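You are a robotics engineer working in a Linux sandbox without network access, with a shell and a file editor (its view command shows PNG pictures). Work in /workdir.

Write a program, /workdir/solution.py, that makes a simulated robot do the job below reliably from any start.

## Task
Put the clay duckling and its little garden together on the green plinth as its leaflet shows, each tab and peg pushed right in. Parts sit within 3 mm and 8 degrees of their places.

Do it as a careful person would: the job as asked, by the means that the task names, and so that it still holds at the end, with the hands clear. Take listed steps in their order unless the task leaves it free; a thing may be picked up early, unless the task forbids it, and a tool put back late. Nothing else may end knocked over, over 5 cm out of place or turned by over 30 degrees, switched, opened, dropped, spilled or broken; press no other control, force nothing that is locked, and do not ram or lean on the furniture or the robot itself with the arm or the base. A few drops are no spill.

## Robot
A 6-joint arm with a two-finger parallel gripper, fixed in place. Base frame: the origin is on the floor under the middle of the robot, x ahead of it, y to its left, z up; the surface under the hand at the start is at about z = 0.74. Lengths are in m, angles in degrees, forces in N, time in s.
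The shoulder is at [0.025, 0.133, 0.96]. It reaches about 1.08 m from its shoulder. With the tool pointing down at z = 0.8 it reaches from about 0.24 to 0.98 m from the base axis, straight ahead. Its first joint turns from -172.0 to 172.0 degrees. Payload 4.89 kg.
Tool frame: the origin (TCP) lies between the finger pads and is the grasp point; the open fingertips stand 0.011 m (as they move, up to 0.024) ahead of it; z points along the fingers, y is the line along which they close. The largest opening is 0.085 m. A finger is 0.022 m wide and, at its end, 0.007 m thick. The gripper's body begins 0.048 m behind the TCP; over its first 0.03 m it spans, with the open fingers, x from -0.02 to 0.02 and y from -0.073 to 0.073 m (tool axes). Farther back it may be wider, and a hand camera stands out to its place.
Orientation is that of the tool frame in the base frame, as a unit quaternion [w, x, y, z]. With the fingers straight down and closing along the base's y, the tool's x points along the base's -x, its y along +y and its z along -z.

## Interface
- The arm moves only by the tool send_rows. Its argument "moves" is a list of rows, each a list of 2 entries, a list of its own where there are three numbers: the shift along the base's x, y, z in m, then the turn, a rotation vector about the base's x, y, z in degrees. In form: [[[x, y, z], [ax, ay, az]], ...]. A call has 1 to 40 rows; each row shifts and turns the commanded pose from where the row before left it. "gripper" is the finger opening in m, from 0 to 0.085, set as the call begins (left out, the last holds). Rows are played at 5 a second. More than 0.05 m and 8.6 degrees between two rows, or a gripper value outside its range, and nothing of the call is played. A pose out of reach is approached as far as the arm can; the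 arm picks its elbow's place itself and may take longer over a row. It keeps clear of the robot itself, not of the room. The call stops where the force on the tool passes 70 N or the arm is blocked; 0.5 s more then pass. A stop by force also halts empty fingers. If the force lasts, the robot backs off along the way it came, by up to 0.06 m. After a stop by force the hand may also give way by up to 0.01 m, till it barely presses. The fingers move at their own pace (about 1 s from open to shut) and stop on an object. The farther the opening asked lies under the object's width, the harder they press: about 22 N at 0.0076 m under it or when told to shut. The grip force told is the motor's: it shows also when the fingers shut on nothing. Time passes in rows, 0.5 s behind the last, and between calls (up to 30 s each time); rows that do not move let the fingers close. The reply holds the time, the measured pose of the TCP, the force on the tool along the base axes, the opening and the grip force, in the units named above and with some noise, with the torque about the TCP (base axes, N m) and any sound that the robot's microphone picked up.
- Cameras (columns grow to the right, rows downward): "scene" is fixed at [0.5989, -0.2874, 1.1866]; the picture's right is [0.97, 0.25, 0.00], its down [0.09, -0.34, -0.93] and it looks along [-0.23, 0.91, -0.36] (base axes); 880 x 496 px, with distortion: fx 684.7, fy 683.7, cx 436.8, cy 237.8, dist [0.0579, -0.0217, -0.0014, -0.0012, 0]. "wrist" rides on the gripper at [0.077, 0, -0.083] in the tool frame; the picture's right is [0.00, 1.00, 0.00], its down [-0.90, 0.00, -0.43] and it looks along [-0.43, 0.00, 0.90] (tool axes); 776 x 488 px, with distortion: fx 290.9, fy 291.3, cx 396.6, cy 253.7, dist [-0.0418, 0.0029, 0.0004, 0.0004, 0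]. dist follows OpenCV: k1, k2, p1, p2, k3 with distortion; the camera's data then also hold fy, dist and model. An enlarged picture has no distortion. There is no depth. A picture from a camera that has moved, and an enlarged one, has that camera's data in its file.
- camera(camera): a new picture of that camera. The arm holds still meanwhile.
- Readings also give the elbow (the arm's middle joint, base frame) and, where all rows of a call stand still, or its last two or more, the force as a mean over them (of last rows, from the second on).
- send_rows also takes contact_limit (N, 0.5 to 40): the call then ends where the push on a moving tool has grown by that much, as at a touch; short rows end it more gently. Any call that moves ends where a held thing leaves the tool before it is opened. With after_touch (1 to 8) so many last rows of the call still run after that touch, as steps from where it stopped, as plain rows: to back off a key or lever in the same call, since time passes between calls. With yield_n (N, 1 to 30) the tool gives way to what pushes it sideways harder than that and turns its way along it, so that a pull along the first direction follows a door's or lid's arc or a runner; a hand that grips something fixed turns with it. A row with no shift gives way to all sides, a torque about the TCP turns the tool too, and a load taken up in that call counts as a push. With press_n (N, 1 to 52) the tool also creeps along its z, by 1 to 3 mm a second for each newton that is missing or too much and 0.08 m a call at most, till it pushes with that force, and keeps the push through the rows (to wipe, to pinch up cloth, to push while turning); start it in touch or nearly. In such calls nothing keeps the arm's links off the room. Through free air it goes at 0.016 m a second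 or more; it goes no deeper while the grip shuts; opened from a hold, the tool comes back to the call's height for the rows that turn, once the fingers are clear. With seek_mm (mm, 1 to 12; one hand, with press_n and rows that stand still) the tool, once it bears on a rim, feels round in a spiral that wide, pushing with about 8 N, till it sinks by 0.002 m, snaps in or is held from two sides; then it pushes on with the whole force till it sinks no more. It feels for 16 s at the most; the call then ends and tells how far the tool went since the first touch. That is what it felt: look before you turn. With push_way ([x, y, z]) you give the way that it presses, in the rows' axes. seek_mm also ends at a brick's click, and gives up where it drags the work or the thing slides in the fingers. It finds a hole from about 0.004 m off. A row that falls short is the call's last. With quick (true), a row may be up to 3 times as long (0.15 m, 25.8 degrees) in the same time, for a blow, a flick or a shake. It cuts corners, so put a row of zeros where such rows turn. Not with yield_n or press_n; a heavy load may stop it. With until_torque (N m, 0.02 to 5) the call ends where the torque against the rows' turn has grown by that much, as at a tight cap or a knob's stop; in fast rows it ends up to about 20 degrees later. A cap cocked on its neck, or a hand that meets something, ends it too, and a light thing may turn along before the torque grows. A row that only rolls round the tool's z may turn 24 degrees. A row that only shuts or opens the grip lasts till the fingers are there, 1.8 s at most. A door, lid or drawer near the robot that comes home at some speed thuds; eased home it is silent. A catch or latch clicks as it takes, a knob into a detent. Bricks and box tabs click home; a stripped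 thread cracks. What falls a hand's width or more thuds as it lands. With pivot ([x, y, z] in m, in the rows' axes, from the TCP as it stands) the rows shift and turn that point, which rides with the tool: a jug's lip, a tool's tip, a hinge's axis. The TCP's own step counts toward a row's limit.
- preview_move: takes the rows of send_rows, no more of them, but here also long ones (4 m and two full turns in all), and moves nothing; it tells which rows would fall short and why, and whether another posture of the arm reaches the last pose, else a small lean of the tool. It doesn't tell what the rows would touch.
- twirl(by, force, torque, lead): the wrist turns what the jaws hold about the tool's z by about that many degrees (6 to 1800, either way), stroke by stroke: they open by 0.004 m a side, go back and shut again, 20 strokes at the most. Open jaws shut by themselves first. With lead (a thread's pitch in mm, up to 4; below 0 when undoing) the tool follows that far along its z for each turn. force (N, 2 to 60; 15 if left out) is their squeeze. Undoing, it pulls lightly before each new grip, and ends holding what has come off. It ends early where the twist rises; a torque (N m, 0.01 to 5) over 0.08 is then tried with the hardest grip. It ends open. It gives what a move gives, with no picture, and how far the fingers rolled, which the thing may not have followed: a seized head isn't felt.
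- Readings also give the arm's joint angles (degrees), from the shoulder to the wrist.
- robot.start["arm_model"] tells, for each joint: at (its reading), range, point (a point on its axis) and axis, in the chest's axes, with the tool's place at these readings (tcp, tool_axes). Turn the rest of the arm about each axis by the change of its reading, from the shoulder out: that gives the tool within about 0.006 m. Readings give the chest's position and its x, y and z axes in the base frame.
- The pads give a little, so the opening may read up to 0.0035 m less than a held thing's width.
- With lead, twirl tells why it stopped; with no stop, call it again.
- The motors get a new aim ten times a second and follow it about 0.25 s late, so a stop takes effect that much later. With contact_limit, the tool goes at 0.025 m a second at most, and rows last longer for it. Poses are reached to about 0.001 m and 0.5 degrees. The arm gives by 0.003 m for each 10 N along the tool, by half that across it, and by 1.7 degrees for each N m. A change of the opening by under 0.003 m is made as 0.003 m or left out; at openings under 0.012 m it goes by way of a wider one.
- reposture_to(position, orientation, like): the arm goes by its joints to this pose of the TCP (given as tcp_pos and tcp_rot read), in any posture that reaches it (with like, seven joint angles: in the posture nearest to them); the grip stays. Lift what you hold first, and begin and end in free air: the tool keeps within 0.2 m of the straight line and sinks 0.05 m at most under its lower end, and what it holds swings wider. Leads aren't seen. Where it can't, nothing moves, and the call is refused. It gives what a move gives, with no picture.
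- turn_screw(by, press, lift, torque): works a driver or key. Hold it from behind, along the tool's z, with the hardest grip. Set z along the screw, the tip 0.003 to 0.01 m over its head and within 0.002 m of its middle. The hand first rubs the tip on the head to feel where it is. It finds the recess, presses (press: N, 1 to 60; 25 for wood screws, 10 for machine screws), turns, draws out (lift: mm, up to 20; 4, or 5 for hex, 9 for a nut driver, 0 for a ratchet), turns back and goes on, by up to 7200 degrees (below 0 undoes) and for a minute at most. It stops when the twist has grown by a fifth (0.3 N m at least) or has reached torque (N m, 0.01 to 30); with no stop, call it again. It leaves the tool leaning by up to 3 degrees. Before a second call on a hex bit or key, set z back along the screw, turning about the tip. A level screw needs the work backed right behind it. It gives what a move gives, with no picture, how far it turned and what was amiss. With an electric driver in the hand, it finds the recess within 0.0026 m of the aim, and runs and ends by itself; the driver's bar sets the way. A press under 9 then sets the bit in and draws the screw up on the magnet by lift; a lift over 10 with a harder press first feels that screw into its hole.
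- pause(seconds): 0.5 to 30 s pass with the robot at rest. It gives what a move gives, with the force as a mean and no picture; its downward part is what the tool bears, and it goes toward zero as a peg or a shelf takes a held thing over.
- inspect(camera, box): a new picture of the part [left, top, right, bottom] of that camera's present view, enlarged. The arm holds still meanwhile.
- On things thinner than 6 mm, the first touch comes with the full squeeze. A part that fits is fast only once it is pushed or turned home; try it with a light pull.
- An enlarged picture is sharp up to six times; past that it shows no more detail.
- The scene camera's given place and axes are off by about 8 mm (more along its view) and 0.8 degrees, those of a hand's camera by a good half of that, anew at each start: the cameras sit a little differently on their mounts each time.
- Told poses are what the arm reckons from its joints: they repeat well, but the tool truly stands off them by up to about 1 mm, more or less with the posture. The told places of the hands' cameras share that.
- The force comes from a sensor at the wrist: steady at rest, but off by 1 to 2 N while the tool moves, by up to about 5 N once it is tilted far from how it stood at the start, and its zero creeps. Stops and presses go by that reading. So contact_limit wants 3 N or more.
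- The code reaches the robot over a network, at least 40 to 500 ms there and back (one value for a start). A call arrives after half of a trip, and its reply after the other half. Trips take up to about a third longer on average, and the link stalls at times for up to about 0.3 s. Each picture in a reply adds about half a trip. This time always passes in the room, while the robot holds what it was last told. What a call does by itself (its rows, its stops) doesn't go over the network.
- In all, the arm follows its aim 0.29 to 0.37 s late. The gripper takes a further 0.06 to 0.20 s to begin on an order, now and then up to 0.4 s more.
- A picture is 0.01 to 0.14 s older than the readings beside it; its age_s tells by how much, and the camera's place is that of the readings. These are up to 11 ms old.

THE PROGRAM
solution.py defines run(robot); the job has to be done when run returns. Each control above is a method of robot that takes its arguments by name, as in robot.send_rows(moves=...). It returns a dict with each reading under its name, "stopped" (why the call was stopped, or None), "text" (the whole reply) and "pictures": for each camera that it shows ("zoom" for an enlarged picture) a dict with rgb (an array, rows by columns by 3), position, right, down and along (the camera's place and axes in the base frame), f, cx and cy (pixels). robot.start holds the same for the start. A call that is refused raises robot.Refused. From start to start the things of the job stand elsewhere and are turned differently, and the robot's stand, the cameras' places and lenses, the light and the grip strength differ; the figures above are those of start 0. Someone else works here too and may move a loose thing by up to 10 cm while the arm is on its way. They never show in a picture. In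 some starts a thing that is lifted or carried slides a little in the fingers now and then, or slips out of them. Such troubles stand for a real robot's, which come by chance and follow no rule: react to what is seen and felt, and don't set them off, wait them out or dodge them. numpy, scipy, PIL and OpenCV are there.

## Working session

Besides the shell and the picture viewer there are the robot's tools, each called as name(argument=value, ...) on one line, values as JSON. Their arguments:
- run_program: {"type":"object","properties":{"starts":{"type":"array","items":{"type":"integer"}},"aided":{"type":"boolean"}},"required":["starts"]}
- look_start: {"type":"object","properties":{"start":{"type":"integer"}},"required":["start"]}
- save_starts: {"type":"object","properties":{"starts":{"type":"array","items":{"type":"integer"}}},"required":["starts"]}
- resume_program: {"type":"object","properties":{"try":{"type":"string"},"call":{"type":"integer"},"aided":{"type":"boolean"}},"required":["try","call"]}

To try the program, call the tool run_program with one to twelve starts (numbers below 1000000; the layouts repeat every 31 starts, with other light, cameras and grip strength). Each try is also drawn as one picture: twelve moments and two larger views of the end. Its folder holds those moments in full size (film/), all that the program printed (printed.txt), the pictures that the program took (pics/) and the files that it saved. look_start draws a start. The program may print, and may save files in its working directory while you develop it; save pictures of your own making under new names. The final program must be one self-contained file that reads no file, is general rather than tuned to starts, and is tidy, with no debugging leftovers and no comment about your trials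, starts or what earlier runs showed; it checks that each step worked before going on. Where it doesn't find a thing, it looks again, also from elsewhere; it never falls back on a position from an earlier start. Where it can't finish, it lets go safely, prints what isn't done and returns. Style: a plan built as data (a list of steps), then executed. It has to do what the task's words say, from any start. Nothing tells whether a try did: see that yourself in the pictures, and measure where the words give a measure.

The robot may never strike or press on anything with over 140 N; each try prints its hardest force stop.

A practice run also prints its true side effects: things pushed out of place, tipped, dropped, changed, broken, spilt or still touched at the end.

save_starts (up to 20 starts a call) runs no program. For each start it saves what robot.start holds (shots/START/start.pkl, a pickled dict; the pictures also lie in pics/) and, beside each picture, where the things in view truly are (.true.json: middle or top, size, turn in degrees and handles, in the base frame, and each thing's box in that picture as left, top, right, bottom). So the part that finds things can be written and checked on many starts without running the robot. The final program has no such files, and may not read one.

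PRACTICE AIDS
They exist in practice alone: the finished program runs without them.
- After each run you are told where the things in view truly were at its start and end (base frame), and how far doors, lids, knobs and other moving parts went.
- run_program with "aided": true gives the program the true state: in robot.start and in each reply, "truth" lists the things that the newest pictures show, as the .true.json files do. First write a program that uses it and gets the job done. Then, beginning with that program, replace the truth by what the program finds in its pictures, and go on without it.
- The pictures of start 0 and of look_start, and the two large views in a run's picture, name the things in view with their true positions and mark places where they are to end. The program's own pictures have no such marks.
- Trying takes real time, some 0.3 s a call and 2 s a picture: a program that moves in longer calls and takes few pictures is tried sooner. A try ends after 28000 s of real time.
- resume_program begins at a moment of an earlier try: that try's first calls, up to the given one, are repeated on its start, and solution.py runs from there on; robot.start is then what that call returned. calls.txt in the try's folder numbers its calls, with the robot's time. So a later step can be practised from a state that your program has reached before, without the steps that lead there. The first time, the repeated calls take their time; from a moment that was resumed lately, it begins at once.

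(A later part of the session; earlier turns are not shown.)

```bash
cd /workdir && cat src/c_kit.py src/d_vision.py
```

```text
# ---------------------------------------------------------------- the kit

def tab(length):
    return 'wood', prism((5.4, 1.7, 0), (9.1, 4.1, 3), (9.1, 4.1, length))


def peg(length):
    return 'wood', lathe([(1.3, 0), (2.55, 3), (2.55, length)], 12)


def rounded(width, depth, radius, z):
    quarter = np.radians(np.linspace(0, 90, 7))
    return np.vstack([np.c_[sx * (width / 2 - radius) + radius * np.cos(quarter + k * np.pi / 2),
                            sy * (depth / 2 - radius) + radius * np.sin(quarter + k * np.pi / 2), np.full(7, z)]
                      for k, (sx, sy) in enumerate(((1, 1), (-1, 1), (-1, -1), (1, -1)))])


def facing(azimuth, elevation, origin):
    """A frame whose z looks that way and whose x is level."""
    return shift(origin) @ turn(Z, azimuth + 90) @ turn(X, 90 - elevation)


def post_hole(top):
    return [('dark', slot(10.6, 6.6) + [0, 0, top], Z), ('dark', slot(10.6, 6.6), -Z)]


class Part:
    """A part of the kit.  Its z points out of its hole, its x along the width of its tab.

    It is gripped by the pieces of its main paint, unless other points are given.  It fits its place in so many
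    turns about z; rests are the ways up in which it lies still.
    """

    def __init__(self, name, paint, pieces, marks=(), grip=None, turns=1, rests=()):
        self.name, self.paint, self.shape = name, paint, Shape(pieces, marks)
        self.grip = MM * (np.vstack([points for own, points in pieces if own == paint]) if grip is None else grip)
        self.rests = unit(np.reshape(rests, (-1, 3)))
        self.turns = np.array([turn(Z, 360 * k / turns) for k in range(turns)])
        self.round = turns > 2

    @cached_property
    def beads(self):
        return self.shape.beads(self.shape.speckle(300)[0])

    @cached_property
    def spots(self):
        """Points on its surface and on its marks, with their normals, paints and areas."""
        spots = self.shape.speckle(300)
        for paint, line, normals in self.shape.marks:
            points = (line[::len(line) // 4] + line.mean(0)) / 2
            more = points, np.tile(unit(normals.mean(0)), (4, 1)), [PAINT_NAMES.index(paint)] * 4, [50 * MM ** 2] * 4
            spots = [np.concatenate(pair) for pair in zip(spots, more)]
        return spots

    def at_rest(self, T):
        return any(angle(S[:3, :3] @ up, T[2, :3]) < 12 for up in self.rests for S in self.turns)

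    def turn_between(self, A, B):
        return angle(A[:3, 2], B[:3, 2]) if self.round else min(turn_between(A, B @ S) for S in self.turns)


class Thing:
    """A part somewhere in the room, with how well it matched the pictures and whether it was seen from near."""

    def __init__(self, part, T):
        self.part, self.pose, self.near = part, T, False
        self.score, self.evidence, self.doubt = 0, 0, None

    @property
    def middle(self):
        return apply(self.pose, self.part.shape.middle)

    def hides(self, eye, points):
        rays = points - eye
        share = np.clip(rays @ (self.middle - eye) / (rays * rays).sum(1), 0, 1)
        hidden = np.linalg.norm(eye + share[:, None] * rays - self.middle, axis=1) < self.part.shape.radius
        if hidden.any():
            back = inv(self.pose)
            hidden[hidden] = self.part.shape.hides(apply(back, eye), apply(back, points[hidden]))
        return hidden


FOOT_HOLES = [shift([side * 17, -26, 22]) @ turn(Z, side * 16) for side in (-1, 1)]
PEG_HOLES = {'toadstool': (-56, -30, 22), 'egg': (56, -30, 22), 'tulip': (58, 42, 22)}
BODY_HOLES = [facing(90, 38.8, (0, 0, 19.7)), facing(0, 34.2, (0, 0, 19.6)), facing(180, 34.2, (0, 0, 19.6))]
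BEAK_HOLE = facing(-90, 0, (0, 0, 17.4))
POST_TOP = 123

PLINTH = Part('plinth', 'green', [
    ('green', np.vstack([rounded(154, 116, 16, z) for z in (0, 22)])),
    ('wood', prism((10, 6, 22), (10, 6, POST_TOP - 4), (6, 2.5, POST_TOP)) + [0, 10, 0])],
    [('dark', circle(*at, 2.9), Z) for at in PEG_HOLES.values()]
    + [('dark', apply(hole, slot(9.7, 4.7)), Z) for hole in FOOT_HOLES] + [('green', rounded(154, 116, 16, 22), Z)])
FOOT = Part('foot', 'orange', [
    tab(15), ('orange', np.vstack([blob([0, 4, 16.9], [6.8, 6.9, 6.4], 100), blob([0, -3.5, 17.3], [8, 6.9, 6.8], 100)])),
    ('orange', blob([0, -6.9, 16.7], [11.4, 7.7, 6], 100)), ('orange', blob([0, -10.6, 17.2], [5.8, 4.6, 4.6], 80)),
    *[('orange', blob([x, -7.7, 16.6], [5.3, 5.5, 5.2], 80)) for x in (-6.4, 6.4)]],
    rests=[(0, 0.7, 0.71), (-0.24, 0.72, 0.65), (-0.14, 0.26, -0.96)])
TULIP = Part('tulip', 'purple', [
    peg(13), ('leaf', lathe([(6.1, 11.8), (6.5, 13.7), (3.2, 17.6)])), ('leaf', lathe([(2.9, 13), (2.9, 41)], 12)),
    ('purple', lathe([(3.1, 38.7), (8.1, 42.4), (9.3, 47.7), (9.2, 54.2), (6.7, 59.2)]))],
    turns=24, rests=[(0, 1, 0.07)])
EGG = Part('egg', 'mint', [
    peg(13), ('mint', lathe([(5.4, 11.9), (9.6, 16), (11, 23.6), (9.2, 32.1), (5, 38.2), (2.1, 40)]))],
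    turns=24, rests=[(0, 0.97, -0.24), Z])
TOADSTOOL = Part('toadstool', 'red', [
    peg(13), ('cream', lathe([(6.2, 11.8), (7.1, 15), (5.9, 32)])),
    ('red', lathe([(12.3, 31.2), (13.6, 34.5), (10.6, 41.2), (7, 43.8), (2, 45)]))],
    turns=24, rests=[(0, 0.92, 0.39), Z])
BODY = Part('body', 'white', [
    ('white', lathe([(16.5, 0), (20.5, 3.7), (23.1, 7.4), (25.5, 12.4), (26.7, 18.4), (26.7, 23.9), (26, 29.4),
                     (24.1, 35), (21.4, 39.6), (18.3, 42.8), (15.7, 44.9), (13.6, 46)], 40))],
    post_hole(46) + [('dark', *on_ball(slot(9.6, 4.5), hole, (0, 0, 23), 26.8)) for hole in BODY_HOLES]
    + [('belly', *on_ball(circle(0, 0, 0, 9.7), facing(-90, -6, (0, 0, 23)), (0, 0, 23), 26.9))],
    rests=[Z])
TAIL = Part('tail', 'white', [
    tab(18), ('white', lathe([(2.6, 14.9), (5.8, 17.3), (7.2, 20.4), (7.5, 24.5), (6.5, 28.5), (3.3, 36.5), (1.3, 38.9)]))],
    turns=2, rests=[(0, 0.97, 0.25)])
WING = Part('wing', 'white', [
    tab(18), ('white', blob([0, 0, 28.1], [11.5, 6.5, 13.6])), ('white', blob([0, 0, 40.1], [3.6, 3.7, 6], 60)),
    *[('white', blob([x, 0, 37], [3.1, 3.6, 6], 60)) for x in (-7.9, 7.9)]],
    turns=2, rests=[(0.3, 0.95, 0.12), (0.1, 0.97, -0.2)])
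COLLAR = Part('collar', 'blue', [
    ('blue', lathe([(18.3, 0), (19, 1), (19, 6.3), (16.6, 8.6)], 32)), ('blue', blob([0, -21.1, 3.5], [3.5, 3, 3.6], 60)),
    *[('blue', blob([x, -20, 3.5], [7.7, 3.9, 5], 60)) for x in (-6.3, 6.3)]],
    post_hole(8.6), rests=[Z])
HEAD = Part('head', 'white', [
    ('white', lathe([(13.2, 0), (16.5, 2.9), (18.8, 5.8), (20.8, 9.7), (21.6, 14.4), (21.7, 18.7), (21.2, 23.1),
                     (19.4, 27.4), (16.8, 31), (14.1, 33.5), (10.5, 36)], 40) * [1, 0.955, 1])],
    post_hole(36) + [('dark', *on_ball(slot(9.6, 4.8), BEAK_HOLE, (0, 0, 18), 21))]
    + [('dark', *on_ball(circle(0, 0, 0, 2.2, 8), facing(a, 23.7, (0, 0, 18)), (0, 0, 18), 21.1)) for a in (-119.5, -60.5)],
    rests=[Z])
BEAK = Part('beak', 'yellow', [
    tab(15), ('yellow', lathe([(4.3, 14), (8, 15.5), (9.5, 18.7), (9, 23.8), (7.6, 27.5), (5.2, 29.5), (1.8, 30.9)])
              * [1, 0.63, 1])],
    turns=2, rests=[(0.06, 0.97, 0.22)])
HAT = Part('hat', 'red', [
    ('red', lathe([(21, 0), (22, 1.9), (21.2, 3.9)], 32)), ('yellow', lathe([(15, 3), (15, 8.3)], 32)),
    ('red', lathe([(14.5, 3), (14, 19.1), (13.3, 20.4), (9, 23)], 32))],
    [('dark', circle(0, 0, 23, 2.8), Z)], grip=lathe([(14.3, 13)]), turns=24, rests=[Z])
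BOBBLE = Part('bobble', 'pink', [peg(9), ('pink', blob([0, 0, 15.5], [8.6, 8.6, 8.5], 240))],
              turns=24, rests=[(0, 0.89, 0.46), Z])
LOOSE_PARTS = [FOOT, TULIP, EGG, TOADSTOOL, BODY, TAIL, WING, COLLAR, HEAD, BEAK, HAT, BOBBLE]


def board(name, paint, width, depth, height):
    top = slot(width, depth, 1) + [0, 0, height]
    return Part(name, paint, [(paint, prism((width, depth, 0), (width, depth, height)))], [(paint, top, Z)], turns=2)


TABLE = 0.74
MAT = Part('mat', 'mat', [('mat', prism((640, 300, -0.2), (640, 300, 0)))])
BLOCKS = [board('slotted block', 'block', 180, 116, 20), board('drilled block', 'block', 204, 56, 20)]
LEAFLET = Part('leaflet', 'white', [('white', prism((420, 1, 0), (420, 1, 300)))])
LEAN = turn(X, -30) @ shift([0, 0, 5 * MM])
# low and high corners in the mat's frame (m): two walls, then the other kit with its leaflet
FURNITURE = np.array([[[-1, -2, -1], [-0.333, 2, 2]], [[-2, 0.36, -1], [2, 1, 2]],
                      [[0.36, -0.145, -1], [1, 0.15, 0.025]], [[0.39, -0.135, -1], [1, 0.15, 0.09]],
                      [[0.57, -0.1, -1], [1, 0.4, 0.3]], [[0.43, 0.16, -1], [1, 0.4, 0.3]]])
WORK_AREA = np.array([[-0.334, -0.42, -1], [0.385, 0.29, 1]])

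# A step puts a part on a seat in its host's frame; depth is the way from the first touch to the seat (m).
Step = namedtuple('Step', 'name part host seat depth')


def step(name, part, host, hole, sunk, depth=12):
    """The step for a seat that lies sunk below a hole's mouth (all in mm)."""
    seat = hole @ shift(-sunk * Z)
    return Step(name, part, host, pose(seat[:3, :3], seat[:3, 3] * MM), depth * MM)


def on_post(part, height):
    return step(part.name, part, PLINTH, shift([0, 10, height]), 0, POST_TOP - height)


PLAN = [
    step('left foot', FOOT, PLINTH, FOOT_HOLES[0], 12),
    step('right foot', FOOT, PLINTH, FOOT_HOLES[1], 12),
    *[step(part.name, part, PLINTH, shift(PEG_HOLES[part.name]), 12) for part in (TOADSTOOL, TULIP, EGG)],
    on_post(BODY, 22),
    step('tail', TAIL, BODY, BODY_HOLES[0] @ shift(28.8 * Z), 12),
    step('right wing', WING, BODY, BODY_HOLES[1] @ shift(28.6 * Z), 12),
    step('left wing', WING, BODY, BODY_HOLES[2] @ shift(28.6 * Z), 12),
    on_post(COLLAR, 68),
    on_post(HEAD, 76.6),
    step('beak', BEAK, HEAD, BEAK_HOLE @ shift(20.6 * Z), 12),
    on_post(HAT, 112.6),
    step('bobble', BOBBLE, HAT, shift(23 * Z), 7, 7),
]


# ---------------------------------------------------------------- fitting shapes to pictures

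class View:
    """A picture without distortion, with the camera's pose and the things that may block the sight."""

    def __init__(self, picture, mount=np.eye(4), gain=1.0, slack=0.3 * MM):
        axes = np.array([picture['right'], picture['down'], picture['along']]).T
        self.told = pose(Rotation.from_matrix(axes).as_matrix(), picture['position'])
        self.mount, self.pose, self.slack = mount, self.told @ mount, slack
        self.f, self.centre = picture['f'], np.array([picture['cx'], picture['cy']])
        self.rgb = cv2.GaussianBlur(picture['rgb'].astype(np.float32), (0, 0), 0.8) * np.float32(gain)
        self.size = np.array(self.rgb.shape[1::-1])
        self.hand, self.screens, self.ground = None, [], None

    @cached_property
    def hue(self):
        return hue_of(self.rgb)

    @property
    def eye(self):
        return self.pose[:3, 3]

    def project(self, points):
        p = apply(inv(self.pose), points)
        return p[..., :2] / np.maximum(p[..., 2:], 1e-3) * self.f + self.centre

    def rays(self, pixels):
        flat = (np.asarray(pixels, float) - self.centre) / self.f
        return unit(np.concatenate([flat, np.ones_like(flat[..., :1])], -1)) @ self.pose[:3, :3].T

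    def on_level(self, pixels, z):
        rays = self.rays(pixels)
        return self.eye + rays * (z - self.eye[2]) / np.minimum(rays[..., 2:], -1e-3)

    def shows(self, pixels, border=2):
        return ((pixels >= border) & (pixels <= self.size - 1 - border)).all(-1)

    def colours(self, pixels):
        p = pixels.astype(np.float32)
        return cv2.remap(self.rgb, p[..., 0], p[..., 1], cv2.INTER_LINEAR, borderMode=cv2.BORDER_REPLICATE)

    def screened(self, points, but=None):
        hidden = np.zeros(len(points), bool)
        for thing in self.screens:
            if thing is not but:
                hidden |= thing.hides(self.eye, points)
        return hidden


Contour = namedtuple('Contour', 'edge share points pixels normals paint kind spacing')


def contour(thing, view, count):
    """Evenly spread points on the edges of the thing that the view should show."""
    shape, T = thing.part.shape, thing.pose
    eye = apply(inv(T), view.eye)
    sight = eye - shape.vertices[shape.ends[:, 0]]
    left, right = (sight * shape.left).sum(1), (sight * shape.right).sum(1)
    outline = (left > 0) != (right > 0)
    facing = np.minimum(left, right) > 0.25 * np.linalg.norm(sight, axis=1)
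    edge = np.flatnonzero(outline | (facing & (shape.kind != OUTLINE)))
    kind = np.where(outline, OUTLINE, shape.kind)[edge]
    a, b = shape.vertices[shape.ends[edge].T]
    step = view.project(apply(T, b)) - view.project(apply(T, a))
    length = np.minimum(np.linalg.norm(step, axis=1), 900) * np.choose(kind.astype(int), [1, 0.5, 2.5]) + 1e-9
    reach = np.cumsum(length)
    at = (np.arange(count) + 0.5) / count * reach[-1]
    k = np.searchsorted(reach, at)
    share = 1 - (reach[k] - at) / length[k]
    points = a[k] + share[:, None] * (b - a)[k]
    world = apply(T, points)
    pixels = view.project(world)
    normals = unit(step[k][:, ::-1] * [1, -1])
    outward = view.project(apply(T, points + 0.1 * MM * shape.out[edge[k]])) - pixels
    normals *= np.where((normals * outward).sum(1) < 0, -1, 1)[:, None]
    keep = view.shows(pixels, 4) & ((world - view.eye) @ view.pose[:3, 2] > 0.02)
    keep[keep] = ~(shape.hides(eye, points[keep]) | view.screened(world[keep], thing))
    fields = edge[k], share, points, pixels, normals, shape.paint[edge[k]], kind[k]
    return Contour(*(field[keep] for field in fields), reach[-1] / count)


def seek_edges(view, line, reach):
    """How far along its normal each contour point finds its edge (px), how sure that is, and how much it was due."""
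    if not len(line.pixels):
        return np.zeros((3, 0))
    reach = int(np.ceil(max(reach, 2)))
    steps = np.arange(-reach - 4, reach + 5)
    rgb = view.colours(line.pixels[:, None] + steps[None, :, None] * line.normals[:, None])
    hue, light = hue_of(rgb), np.log(rgb.sum(-1) + 30)
    like = likeness(hue, line.paint[:, None])
    inner, outer = like[:, :-6], like[:, 6:]
    rise = (light[:, 4:-2] - light[:, 2:-4])
    change = np.hypot(0.3 * rise, np.linalg.norm(hue[:, 4:-2] - hue[:, 2:-4], axis=-1))
    hole = (line.paint == PAINT_NAMES.index('dark'))[:, None]
    crease = (line.kind == CREASE)[:, None]
    fitting = np.where(hole, rise > 0, np.where(crease, 0.5 * inner * outer, inner * (1 - 0.6 * outer)))
    slope = np.linalg.norm(rgb[:, 4:-2] - rgb[:, 2:-4], axis=-1)
    peak = (slope[:, 1:-1] >= slope[:, :-2]) & (slope[:, 1:-1] >= slope[:, 2:])
    sure = (fitting * change ** 2 / (change ** 2 + 0.035 ** 2))[:, 1:-1] * peak
    best = (sure * np.exp(-0.7 * (steps[4:-4] / reach) ** 2)).argmax(1)
    rows = np.arange(len(best))
    before, at, after = (slope[rows, best + k] for k in range(3))
    fine = np.clip(0.5 * (after - before) / np.maximum(2 * at - before - after, 1e-6), -0.5, 0.5)
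    faint = (line.paint == PAINT_NAMES.index('wood')) * like[:, -3:].mean(1)
    return steps[4:-4][best] + fine, sure[rows, best], np.where(crease[:, 0], 0.3, 1 - 0.75 * faint)


def pixel_size(view, point):
    return np.linalg.norm(view.eye - point) / view.f


def edge_equations(thing, view, reach, count):
    """The thing's contour in the view: its points, the ways across it, the gaps to the edges (m), how sure they are."""
    line = contour(thing, view, count)
    world = apply(thing.pose, line.points)
    local = apply(inv(view.pose), world)
    pixel = local[:, 2] / view.f
    offset, sure, due = seek_edges(view, line, reach / np.median(pixel) if len(pixel) else 0)
    across = np.c_[line.normals, -(line.normals * local[:, :2]).sum(1) / local[:, 2]] @ view.pose[:3, :3].T
    return world, across, offset * pixel, sure, pixel, due * line.spacing * pixel


FREE, RESTING, UPRIGHT, STILL = (20, 40, 40), (20, 2, 40), (40, 0.1, 20), (0.05, 0.02, 0.02)


def fit(things, leeways, views, reaches, mount=None):
    """Moves the things onto the edges in the views, which are sought within the reaches (mm) in turn.

    A leeway (mm, degrees of tilt, degrees about the vertical) says how far a pose may be off.  Each view may shift by its
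    slack; given a leeway for the mount, their common error is corrected too.  A thing's score is the share of
    its edges found, its evidence grows with their length, and doubt is the covariance of its pose.
    """
    views = [copy.copy(view) for view in views] if mount is None else views
    spreads = [[mm * MM] * 3 + list(np.radians([tilt, tilt, spin])) for mm, tilt, spin in [*leeways, mount or STILL]]
    trust = np.r_[np.ravel(spreads), np.repeat([view.slack for view in views], 3)] ** -2.0
    common, total = 6 * len(things), np.zeros(len(trust))
    for reach in np.array(reaches) * MM:
        found = []
        for (i, thing), (j, view) in itertools.product(enumerate(things), enumerate(views)):
            count = int(110 + 4000 * thing.part.shape.radius)
            world, across, gaps, sure, pixel, due = edge_equations(thing, view, reach, count)
            rows, axes = np.zeros((len(gaps), len(trust))), view.pose[:3, :3]
            rows[:, 6 * i:6 * i + 6] = np.c_[across, np.cross(world - thing.middle, across)]
            rows[:, common:common + 6] = -np.c_[across @ axes, np.cross(world - view.eye, across) @ axes]
            rows[:, common + 6 + 3 * j:][:, :3] = -across
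            found.append((rows, gaps, sure, pixel, due, np.full(len(gaps), i), np.full(len(gaps), 25 / count)))
        rows, gaps, sure, pixel, due, owner, share = map(np.concatenate, zip(*found))
        x = np.zeros(len(trust))
        for part in (0.8, 0.5, 0.35):
            spread = np.hypot(part * reach, 0.3 * pixel)
            weight = share * sure / (1 + ((gaps - rows @ x) / spread) ** 2) ** 2 / spread ** 2
            normal = (rows.T * weight) @ rows + np.diag(trust)
            x = np.linalg.solve(normal, (rows.T * weight) @ gaps - trust * total)
        total += x
        for thing, step in zip(things, x[:common].reshape(-1, 6)):
            thing.pose = shift(thing.middle) @ nudge(step) @ shift(-thing.middle) @ thing.pose
        for view, step in zip(views, x[common + 6:].reshape(-1, 3)):
            view.mount = view.mount @ nudge(x[common:common + 6])
            view.pose = shift(step) @ view.pose @ nudge(x[common:common + 6])
    hits = due * np.minimum(sure / 0.3, 1) / (1 + ((gaps - rows @ x) / spread) ** 2)
    for i, thing in enumerate(things):
        found, sought = hits[owner == i].sum(), due[owner == i].sum()
        thing.score, thing.evidence = found / (sought + 6 * MM), found - 0.3 * sought
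        thing.doubt = np.linalg.inv(normal)[6 * i:6 * i + 6, 6 * i:6 * i + 6]
```

```bash
cd /workdir && cat src/e_search.py src/f_kin.py src/g_room.py
```

```text
# ---------------------------------------------------------------- finding things

def locate(part, views, middle, span, cell):
    """The pose in which a flat part's top best covers its paint, within a span round a point on the table."""
    steps = np.arange(-span, span, cell)
    grid = np.stack(np.meshgrid(middle[0] + steps, middle[1] + steps, [TABLE]), -1)[:, :, 0]
    size = np.ptp(part.shape.corners[0], axis=0)
    votes, voters = 0, 0.2
    for view in views:
        pixels = view.project(grid + size[2] * Z)
        seen = view.shows(pixels) & ~view.screened(grid.reshape(-1, 3) + 0.025 * Z).reshape(grid.shape[:2])
        votes, voters = votes + seen * (painted(hue_of(view.colours(pixels)), part.paint) - 0.2), voters + seen
    votes = (votes / voters).astype(np.float32)
    reach = int(np.hypot(*size[:2]) / 2 / cell) + 4
    offsets = np.stack(np.meshgrid(*[np.arange(-reach, reach + 1) * cell] * 2, [0]), -1)[:, :, 0]
    best = []
    for yaw in range(0, 180, 3):
        outside = (abs(apply(turn(Z, -yaw), offsets)) - size / 2)[..., :2].max(-1)
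        stencil = np.where(outside < 0, 1, -2.0 * (outside < 3 * cell))
        match = cv2.filter2D(votes, -1, stencil, borderType=cv2.BORDER_CONSTANT)
        best.append((match.max() / (outside < 0).sum(), yaw, match.argmax()))
    score, yaw, k = max(best)
    thing = Thing(part, shift(grid.reshape(-1, 3)[k]) @ turn(Z, yaw))
    thing.score = score / 0.8
    return thing


def blots(view, paint):
    """The middles and areas (px) of the spots of that paint on the open ground of a view."""
    mask = (painted(view.hue, paint) & view.ground).astype(np.uint8)
    pixel = (view.eye[2] - TABLE) / view.f
    mask = cv2.morphologyEx(mask, cv2.MORPH_OPEN, np.ones((max(2, round(3 * MM / pixel)),) * 2))
    _, _, stats, middles = cv2.connectedComponentsWithStats(mask)
    return [(at, area) for at, area in zip(middles[1:], stats[1:, 4]) if area * pixel ** 2 > 45 * MM ** 2]


class Patch:
    """The square of a view round a point, at a fixed scale, as maps of the paints."""
    SCALE, HALF = 0.4 * MM, 125

    def __init__(self, view, point):
        self.view = view
        self.zoom = pixel_size(view, point) / self.SCALE
        self.origin = view.project(point) - self.HALF / self.zoom
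        grid = np.stack(np.meshgrid(*[np.arange(2 * self.HALF + 1.0)] * 2), -1) / self.zoom + self.origin
        rgb = view.colours(grid)
        column, row = np.clip(np.rint(grid), 0, view.size - 1).astype(int).transpose(2, 0, 1)
        self.seen = view.shows(grid) & view.ground[row, column]
        light = rgb.sum(-1) + 10
        around = cv2.morphologyEx(light, cv2.MORPH_CLOSE, np.ones((23, 23), np.uint8))
        self.dark = np.clip((0.78 - light / around) / 0.2, 0, 1)
        self.hue = hue_of(rgb)

    def map(self, paint):
        if paint == 'dark':
            return self.dark
        return np.where(self.seen, likeness(self.hue, PAINT_NAMES.index(paint)), 0.5).astype(np.float32)

    def place(self, points):
        return (self.view.project(points) - self.origin) * self.zoom

    def blot(self, paint):
        """The middle of the area of that paint that lies nearest to the middle of the patch."""
        mask = cv2.morphologyEx((painted(self.hue, paint) & self.seen).astype(np.uint8), cv2.MORPH_OPEN, np.ones((7, 7)))
        count, labels, stats, middles = cv2.connectedComponentsWithStats(mask)
        good = [k for k in range(1, count) if stats[k, 4] * self.SCALE ** 2 > 30 * MM ** 2]
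        if not good:
            return None
        rows, columns = np.nonzero(np.isin(labels, good))
        nearest = np.hypot(rows - self.HALF, columns - self.HALF).argmin()
        return middles[labels[rows[nearest], columns[nearest]]]


def meet(eyes, rays, near):
    """The point nearest to all the rays, drawn slightly toward a first guess."""
    across = [np.eye(3) - np.outer(ray, ray) for ray in rays]
    return np.linalg.solve(sum(across) + 0.002 * np.eye(3), sum(a @ e for a, e in zip(across, eyes)) + 0.002 * near)


@cache
def orientations(part, resting):
    """Rotations that cover the ways in which the part rests on a table, or else all ways in which it may lie."""
    if resting:
        poses = [turn(Z, a) @ align(up, Z) for up in part.rests for a in range(0, 360, 6)]
    elif part.round:
        poses = [align(Z, axis) for axis in ball_points(400)]
    else:
        poses = [turn(Z, a) @ align(up, Z) for up in ball_points(170) for a in range(0, 360, 18)
                 if len(part.turns) == 1 or up[1] > -0.1]
    return np.array(poses)[:, :3, :3]


def search(part, rotations, patches, near, tries):
    """Poses of the part round a point that explain the colours in the patches, the best first."""
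    points, normals, paints, areas = part.spots
    found = [(patch, patch.blot(part.paint)) for patch in patches]
    found = [(patch, blot) for patch, blot in found if blot is not None]
    if not found:
        return []
    centre = meet([p.view.eye for p, _ in found], [p.view.rays(b / p.zoom + p.origin) for p, b in found], near)
    main = paints == PAINT_NAMES.index(part.paint)
    core = points[main].mean(0)
    scores = np.zeros(len(rotations))
    for patch, blot in found:
        sight = unit(patch.view.eye - centre)
        weight = (np.maximum((sight @ rotations) @ normals.T, 0) * areas).astype(np.float32)
        flatten = (patch.place(centre + MM * np.eye(3)) - patch.place(centre)).T / MM
        pixels = (flatten @ rotations).astype(np.float32) @ (points - core).T.astype(np.float32)
        mass = weight * main
        pixels += (blot - np.einsum('nk,nik->ni', mass, pixels) / mass.sum(1)[:, None])[:, :, None]
        column, row = np.clip(pixels + 0.5, 0, 2 * Patch.HALF).astype(np.int16).swapaxes(0, 1)
        own = patch.map(part.paint)
        for k in np.unique(paints):
            paint = PAINT_NAMES[k]
            value = 2 * patch.map(paint) - 1
            if paint != 'dark' and paint != part.paint:
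                value = np.where(own > 0.5, 0, value * (0.4 if paint == 'wood' else 1))
            value = cv2.GaussianBlur(value.astype(np.float32), (0, 0), 2.5)
            mine = paints == k
            scores += (weight[:, mine] * (value[row[:, mine], column[:, mine]] + 0.6 * (paint == 'dark'))).sum(1)
    poses = []
    for k in np.argsort(-scores)[:300]:
        T = pose(rotations[k], centre - rotations[k] @ core)
        if all(part.turn_between(T, other) > 22 for other in poses):
            poses.append(T)
            if len(poses) == tries:
                break
    return poses


def lowest(thing):
    return apply(thing.pose, thing.part.shape.points)[:, 2].min()


def identify(paint, views, near, tries, guesses=()):
    """The part of that paint, and its pose, that best matches the views round a point."""
    patches = [Patch(view, near) for view in views]
    trials = [(Thing(part, T), leeway) for part in LOOSE_PARTS if part.paint == paint for leeway in (RESTING, FREE)
              for T in search(part, orientations(part, leeway is RESTING), patches, near, tries)]
    trials += [(Thing(old.part, old.pose), RESTING if old.part.at_rest(old.pose) else FREE) for old in guesses]
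    for reaches, keep in (((4, 3, 2), 5), ((2, 1.5, 1, 0.8, 0.7), 1)):
        for thing, leeway in trials:
            fit([thing], [leeway], views, reaches)
            sunk = np.clip((TABLE - lowest(thing)) / (6 * MM) - 0.4, 0, 1)
            thing.evidence += abs(thing.evidence) * (0.2 * (leeway is RESTING and thing.part.at_rest(thing.pose)) - sunk)
        trials = sorted(trials, key=lambda trial: -trial[0].evidence)[:keep]
    return trials[0][0] if trials else None


# ---------------------------------------------------------------- the arm's reach

SHOULDER = np.array([0.06, 0, 0.96])
UPPER_ARM, FOREARM, SIDE_STEP, WRIST_STEP, HAND = 0.425, 0.392, 0.134, 0.1, 0.242
JOINT_RANGE = np.array([[-167, 167], [-92, 109], [10, 158], [-62, 268], [18, 162], [-171, 171]])
LENS = pose(np.array([[0, -0.9025, -0.4308], [1, 0, 0], [0, -0.4308, 0.9025]]), [0.077, 0, -0.083])


def joints_for(T):
    """The six joint angles (degrees) for tool poses, elbow up; not a number where out of reach."""
    R = T[..., :3, :3]
    w = T[..., :3, 3] - HAND * R[..., 2] - SHOULDER
    radius = np.maximum(np.hypot(w[..., 0], w[..., 1]), 0.2)
    pan = np.arctan2(w[..., 1], w[..., 0]) - np.arcsin(SIDE_STEP / radius)
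    out = np.stack([np.cos(pan), np.sin(pan), 0 * pan], -1)
    pitch = np.arctan2(-(R[..., 2] * out).sum(-1), -R[..., 2, 2])
    swing = np.arccos(np.clip((R[..., 2] * np.cross(Z, out)).sum(-1), -1, 1))
    step = out * np.cos(pitch)[..., None] - Z * np.sin(pitch)[..., None]
    roll = np.arctan2((R[..., 1] * step).sum(-1), -(R[..., 0] * step).sum(-1))
    w = w - WRIST_STEP * step
    far, high = (w * out).sum(-1), w[..., 2]
    bend = (far ** 2 + high ** 2 - UPPER_ARM ** 2 - FOREARM ** 2) / (2 * UPPER_ARM * FOREARM)
    elbow = np.arccos(np.where(abs(bend) < 1, bend, np.nan))
    lift = np.arctan2(far, high) - np.arctan2(FOREARM * np.sin(elbow), UPPER_ARM + FOREARM * bend)
    return np.degrees(np.stack([pan, lift, elbow, lift + elbow - pitch, swing, roll], -1))


def spare_range(q):
    """The least distance of any joint from the end of its range (degrees); negative if past it."""
    return np.nan_to_num(np.minimum(q - JOINT_RANGE[:, 0], JOINT_RANGE[:, 1] - q).min(-1), nan=-99)


def posture(q):
    """For rows of joint angles: the tool's poses, and the arm as chains of points from the elbow out."""
    _, lift, elbow, wrist, swing, roll = np.radians(q).T[:, :, None]
    out = heading(q[:, 0])
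    side, pitch = np.cross(Z, out), lift + elbow - wrist
    step = out * np.cos(pitch) - Z * np.sin(pitch)
    z = side * np.cos(swing) - np.sin(swing) * (out * np.sin(pitch) + Z * np.cos(pitch))
    x = -step * np.cos(roll) - np.cross(z, step) * np.sin(roll)
    chain = np.cumsum(np.stack([SHOULDER + UPPER_ARM * (out * np.sin(lift) + Z * np.cos(lift)),
                                FOREARM * (out * np.sin(lift + elbow) + Z * np.cos(lift + elbow)),
                                SIDE_STEP * side, WRIST_STEP * step], 1), axis=1)
    return frames(np.cross(z, x), z, chain[:, -1] + HAND * z), chain


def fingertip(opening):
    """How far the fingertips stand ahead of the tool's origin."""
    return np.sqrt(0.0575 ** 2 - (opening / 2 - 0.0057) ** 2) - 0.033


def hand_boxes(opening, tip):
    """The hand's half on the +y side as boxes (low and high corners) in the tool frame, for each opening."""
    fixed = np.array([[[-11, 0, -38], [11, 7, 0]], [[-8, 0, -40], [8, 12.5, -8]], [[-16, 0, -62], [16, 26, -37]],
                      [[-21, -3, -70], [21, 36, -50]], [[-22, 0, -95], [22, 52, -62]], [[-22, 0, -70], [22, 22, -46]],
                      [[-61, 0, -128], [-32, 21, -78]], [[-22, 0, -105], [22, 67, -72]]]) * MM
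    sideways, ahead = np.array([[1, 1, 1, 1, 0.55, 0, 0, 0.2], [1, 1, 1, 1, 0, 0, 0, 0]])[:, :, None, None]
    boxes = fixed + np.multiply.outer(opening / 2, sideways * Y) + np.multiply.outer(tip, ahead * Z)
    boxes[..., 4:, 0, 1] = 0
    return boxes


def corners(boxes):
    """The corners of the boxes and of their mirror images on the -y side."""
    ends = np.array(list(itertools.product((0, 1), repeat=3)))
    points = boxes[..., ends, [0, 1, 2]]
    return np.concatenate([points, points * [1, -1, 1]], axis=-3)


# (x, y, z, radius) in the tool frame: the camera and its bracket, then the wrist
HAND_BALLS = np.array([[83, 0, -96, 27], [52, 0, -112, 15], [0, 0, -118, 47], [0, 0, -145, 48], [0, 0, -180, 54],
                       [0, 0, -212, 58]]) * MM


def hand_bottom(T, opening, slack=0.0):
    """The height of the hand's lowest point at each tool pose."""
    points = corners(hand_boxes(opening + slack, fingertip(opening))).reshape(len(T), -1, 3)
    lows = np.c_[np.einsum('nki,ni->nk', points, T[:, 2, :3]), T[:, 2, :3] @ HAND_BALLS[:, :3].T - HAND_BALLS[:, 3]]
    return T[:, 2, 3] + lows.min(1)


# (weights of the chain's four points, radius)
ARM_BALLS = np.array([[1, 0, 0, 0, 0.09], [0.7, 0.3, 0, 0, 0.07], [0.45, 0.55, 0, 0, 0.065], [0.22, 0.78, 0, 0, 0.06],
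                      [0, 1.1, -0.1, 0, 0.075], [0, 0.5, 0.5, 0, 0.06], [0, 0, 1, 0, 0.078], [0, 0, 0.5, 0.5, 0.06],
                      [0, 0, 0, 1, 0.078]])


# ---------------------------------------------------------------- what stands in the way

BRUSH = 1.3 * MM  # flat tops count as lower by this, since the fingertips may brush them


def box_gap(points, low, high):
    """How far points lie outside a box (negative inside)."""
    x, y, z = (np.maximum(low[..., k] - points[..., k], points[..., k] - high[..., k]) for k in range(3))
    outside = np.sqrt(np.maximum(x, 0) ** 2 + np.maximum(y, 0) ** 2 + np.maximum(z, 0) ** 2)
    return outside + np.minimum(np.maximum(np.maximum(x, y), z), 0)


def moved(balls, T):
    centres = apply(T, balls[:, :3])
    return np.concatenate([centres, np.broadcast_to(balls[:, 3:], (*centres.shape[:-1], 1))], -1)


def rim(T, low, high, spacing):
    """Balls of no size along the upper and the upright edges of a box."""
    top = np.array([[low[0], low[1], high[2]], [high[0], low[1], high[2]], high, [low[0], high[1], high[2]]])
    lines = list(zip(top, np.roll(top, 1, 0))) + [(p, [p[0], p[1], low[2]]) for p in top]
    points = np.vstack([np.linspace(a, b, int(np.linalg.norm(b - a) / spacing) + 1, endpoint=False) for a, b in lines])
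    return np.c_[apply(T, points), np.zeros(len(points))]


class Obstacles:
    """Boxes (pose, low corner, high corner) and balls above a level, and how far the robot keeps from them."""
    FAR = 25 * MM

    def __init__(self, level, boxes, balls):
        self.level, self.balls = level, np.vstack(balls)
        self.boxes = [(inv(T), low, high) for T, low, high in boxes]

    def near(self, points, reach):
        """The balls that may lie within reach of any of the points."""
        low, high = points.reshape(-1, 3).min(0), points.reshape(-1, 3).max(0)
        return self.balls[box_gap(self.balls[:, :3], low, high) < reach + self.balls[:, 3] + self.FAR]

    def from_boxes(self, points, radii=0):
        gap = np.minimum((points[..., 2] - radii).min(1) - self.level, self.FAR)
        for back, low, high in self.boxes:
            gap = np.minimum(gap, (box_gap(apply(back, points), low, high) - radii).min(1))
        return gap

    def from_balls(self, balls):
        """The least gap for each row of balls."""
        gap = self.from_boxes(balls[..., :3], balls[..., 3])
        for ball in balls.swapaxes(0, 1):
            others = self.near(ball[:, :3], ball[:, 3].max())
            if len(others):
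                gap = np.minimum(gap, (cdist(ball[:, :3], others[:, :3]) - others[:, 3]).min(1) - ball[:, 3])
        return gap

    def gap(self, T, opening, slack=0.0, sweep=0.0, held=None):
        """The least gap round the robot at each tool pose; negative where it collides or doesn't reach.

        The fingers stand wider by the slack, the hand is swept back along its z, and held balls ride with it.
        """
        opening = np.broadcast_to(opening, len(T))
        boxes = hand_boxes(opening + slack, fingertip(opening))
        boxes[..., 0, 2] -= sweep
        q = joints_for(T)
        points = apply(T, corners(boxes).reshape(len(T), 16 * boxes.shape[1], 3))
        gap = np.where(spare_range(q) > 0, points[..., 2].min(1) - self.level, -1)
        free = np.flatnonzero(gap > 0)
        for rows in (free[k:k + 400] for k in range(0, len(free), 400)):
            arm = ARM_BALLS[:, :4] @ posture(q[rows])[1]
            balls = [moved(HAND_BALLS, T[rows]), np.dstack([arm, np.tile(ARM_BALLS[:, 4], (len(rows), 1))])]
            balls += [] if held is None else [moved(held, T[rows])]
            least = np.minimum(self.from_boxes(points[rows]), self.from_balls(np.hstack(balls)))
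            for k in range(boxes.shape[1]):
                others = self.near(points[rows].reshape(len(rows), 2, -1, 8, 3)[:, :, k], 0)
                if len(others):
                    local = apply(inv(T[rows]), others[:, :3]).astype(np.float32)
                    local[..., 1] = abs(local[..., 1])
                    low, high = boxes[rows, k, :, None].astype(np.float32).swapaxes(0, 1)
                    least = np.minimum(least, (box_gap(local, low, high) - others[:, 3]).min(1))
            gap[rows] = least
        return gap
```

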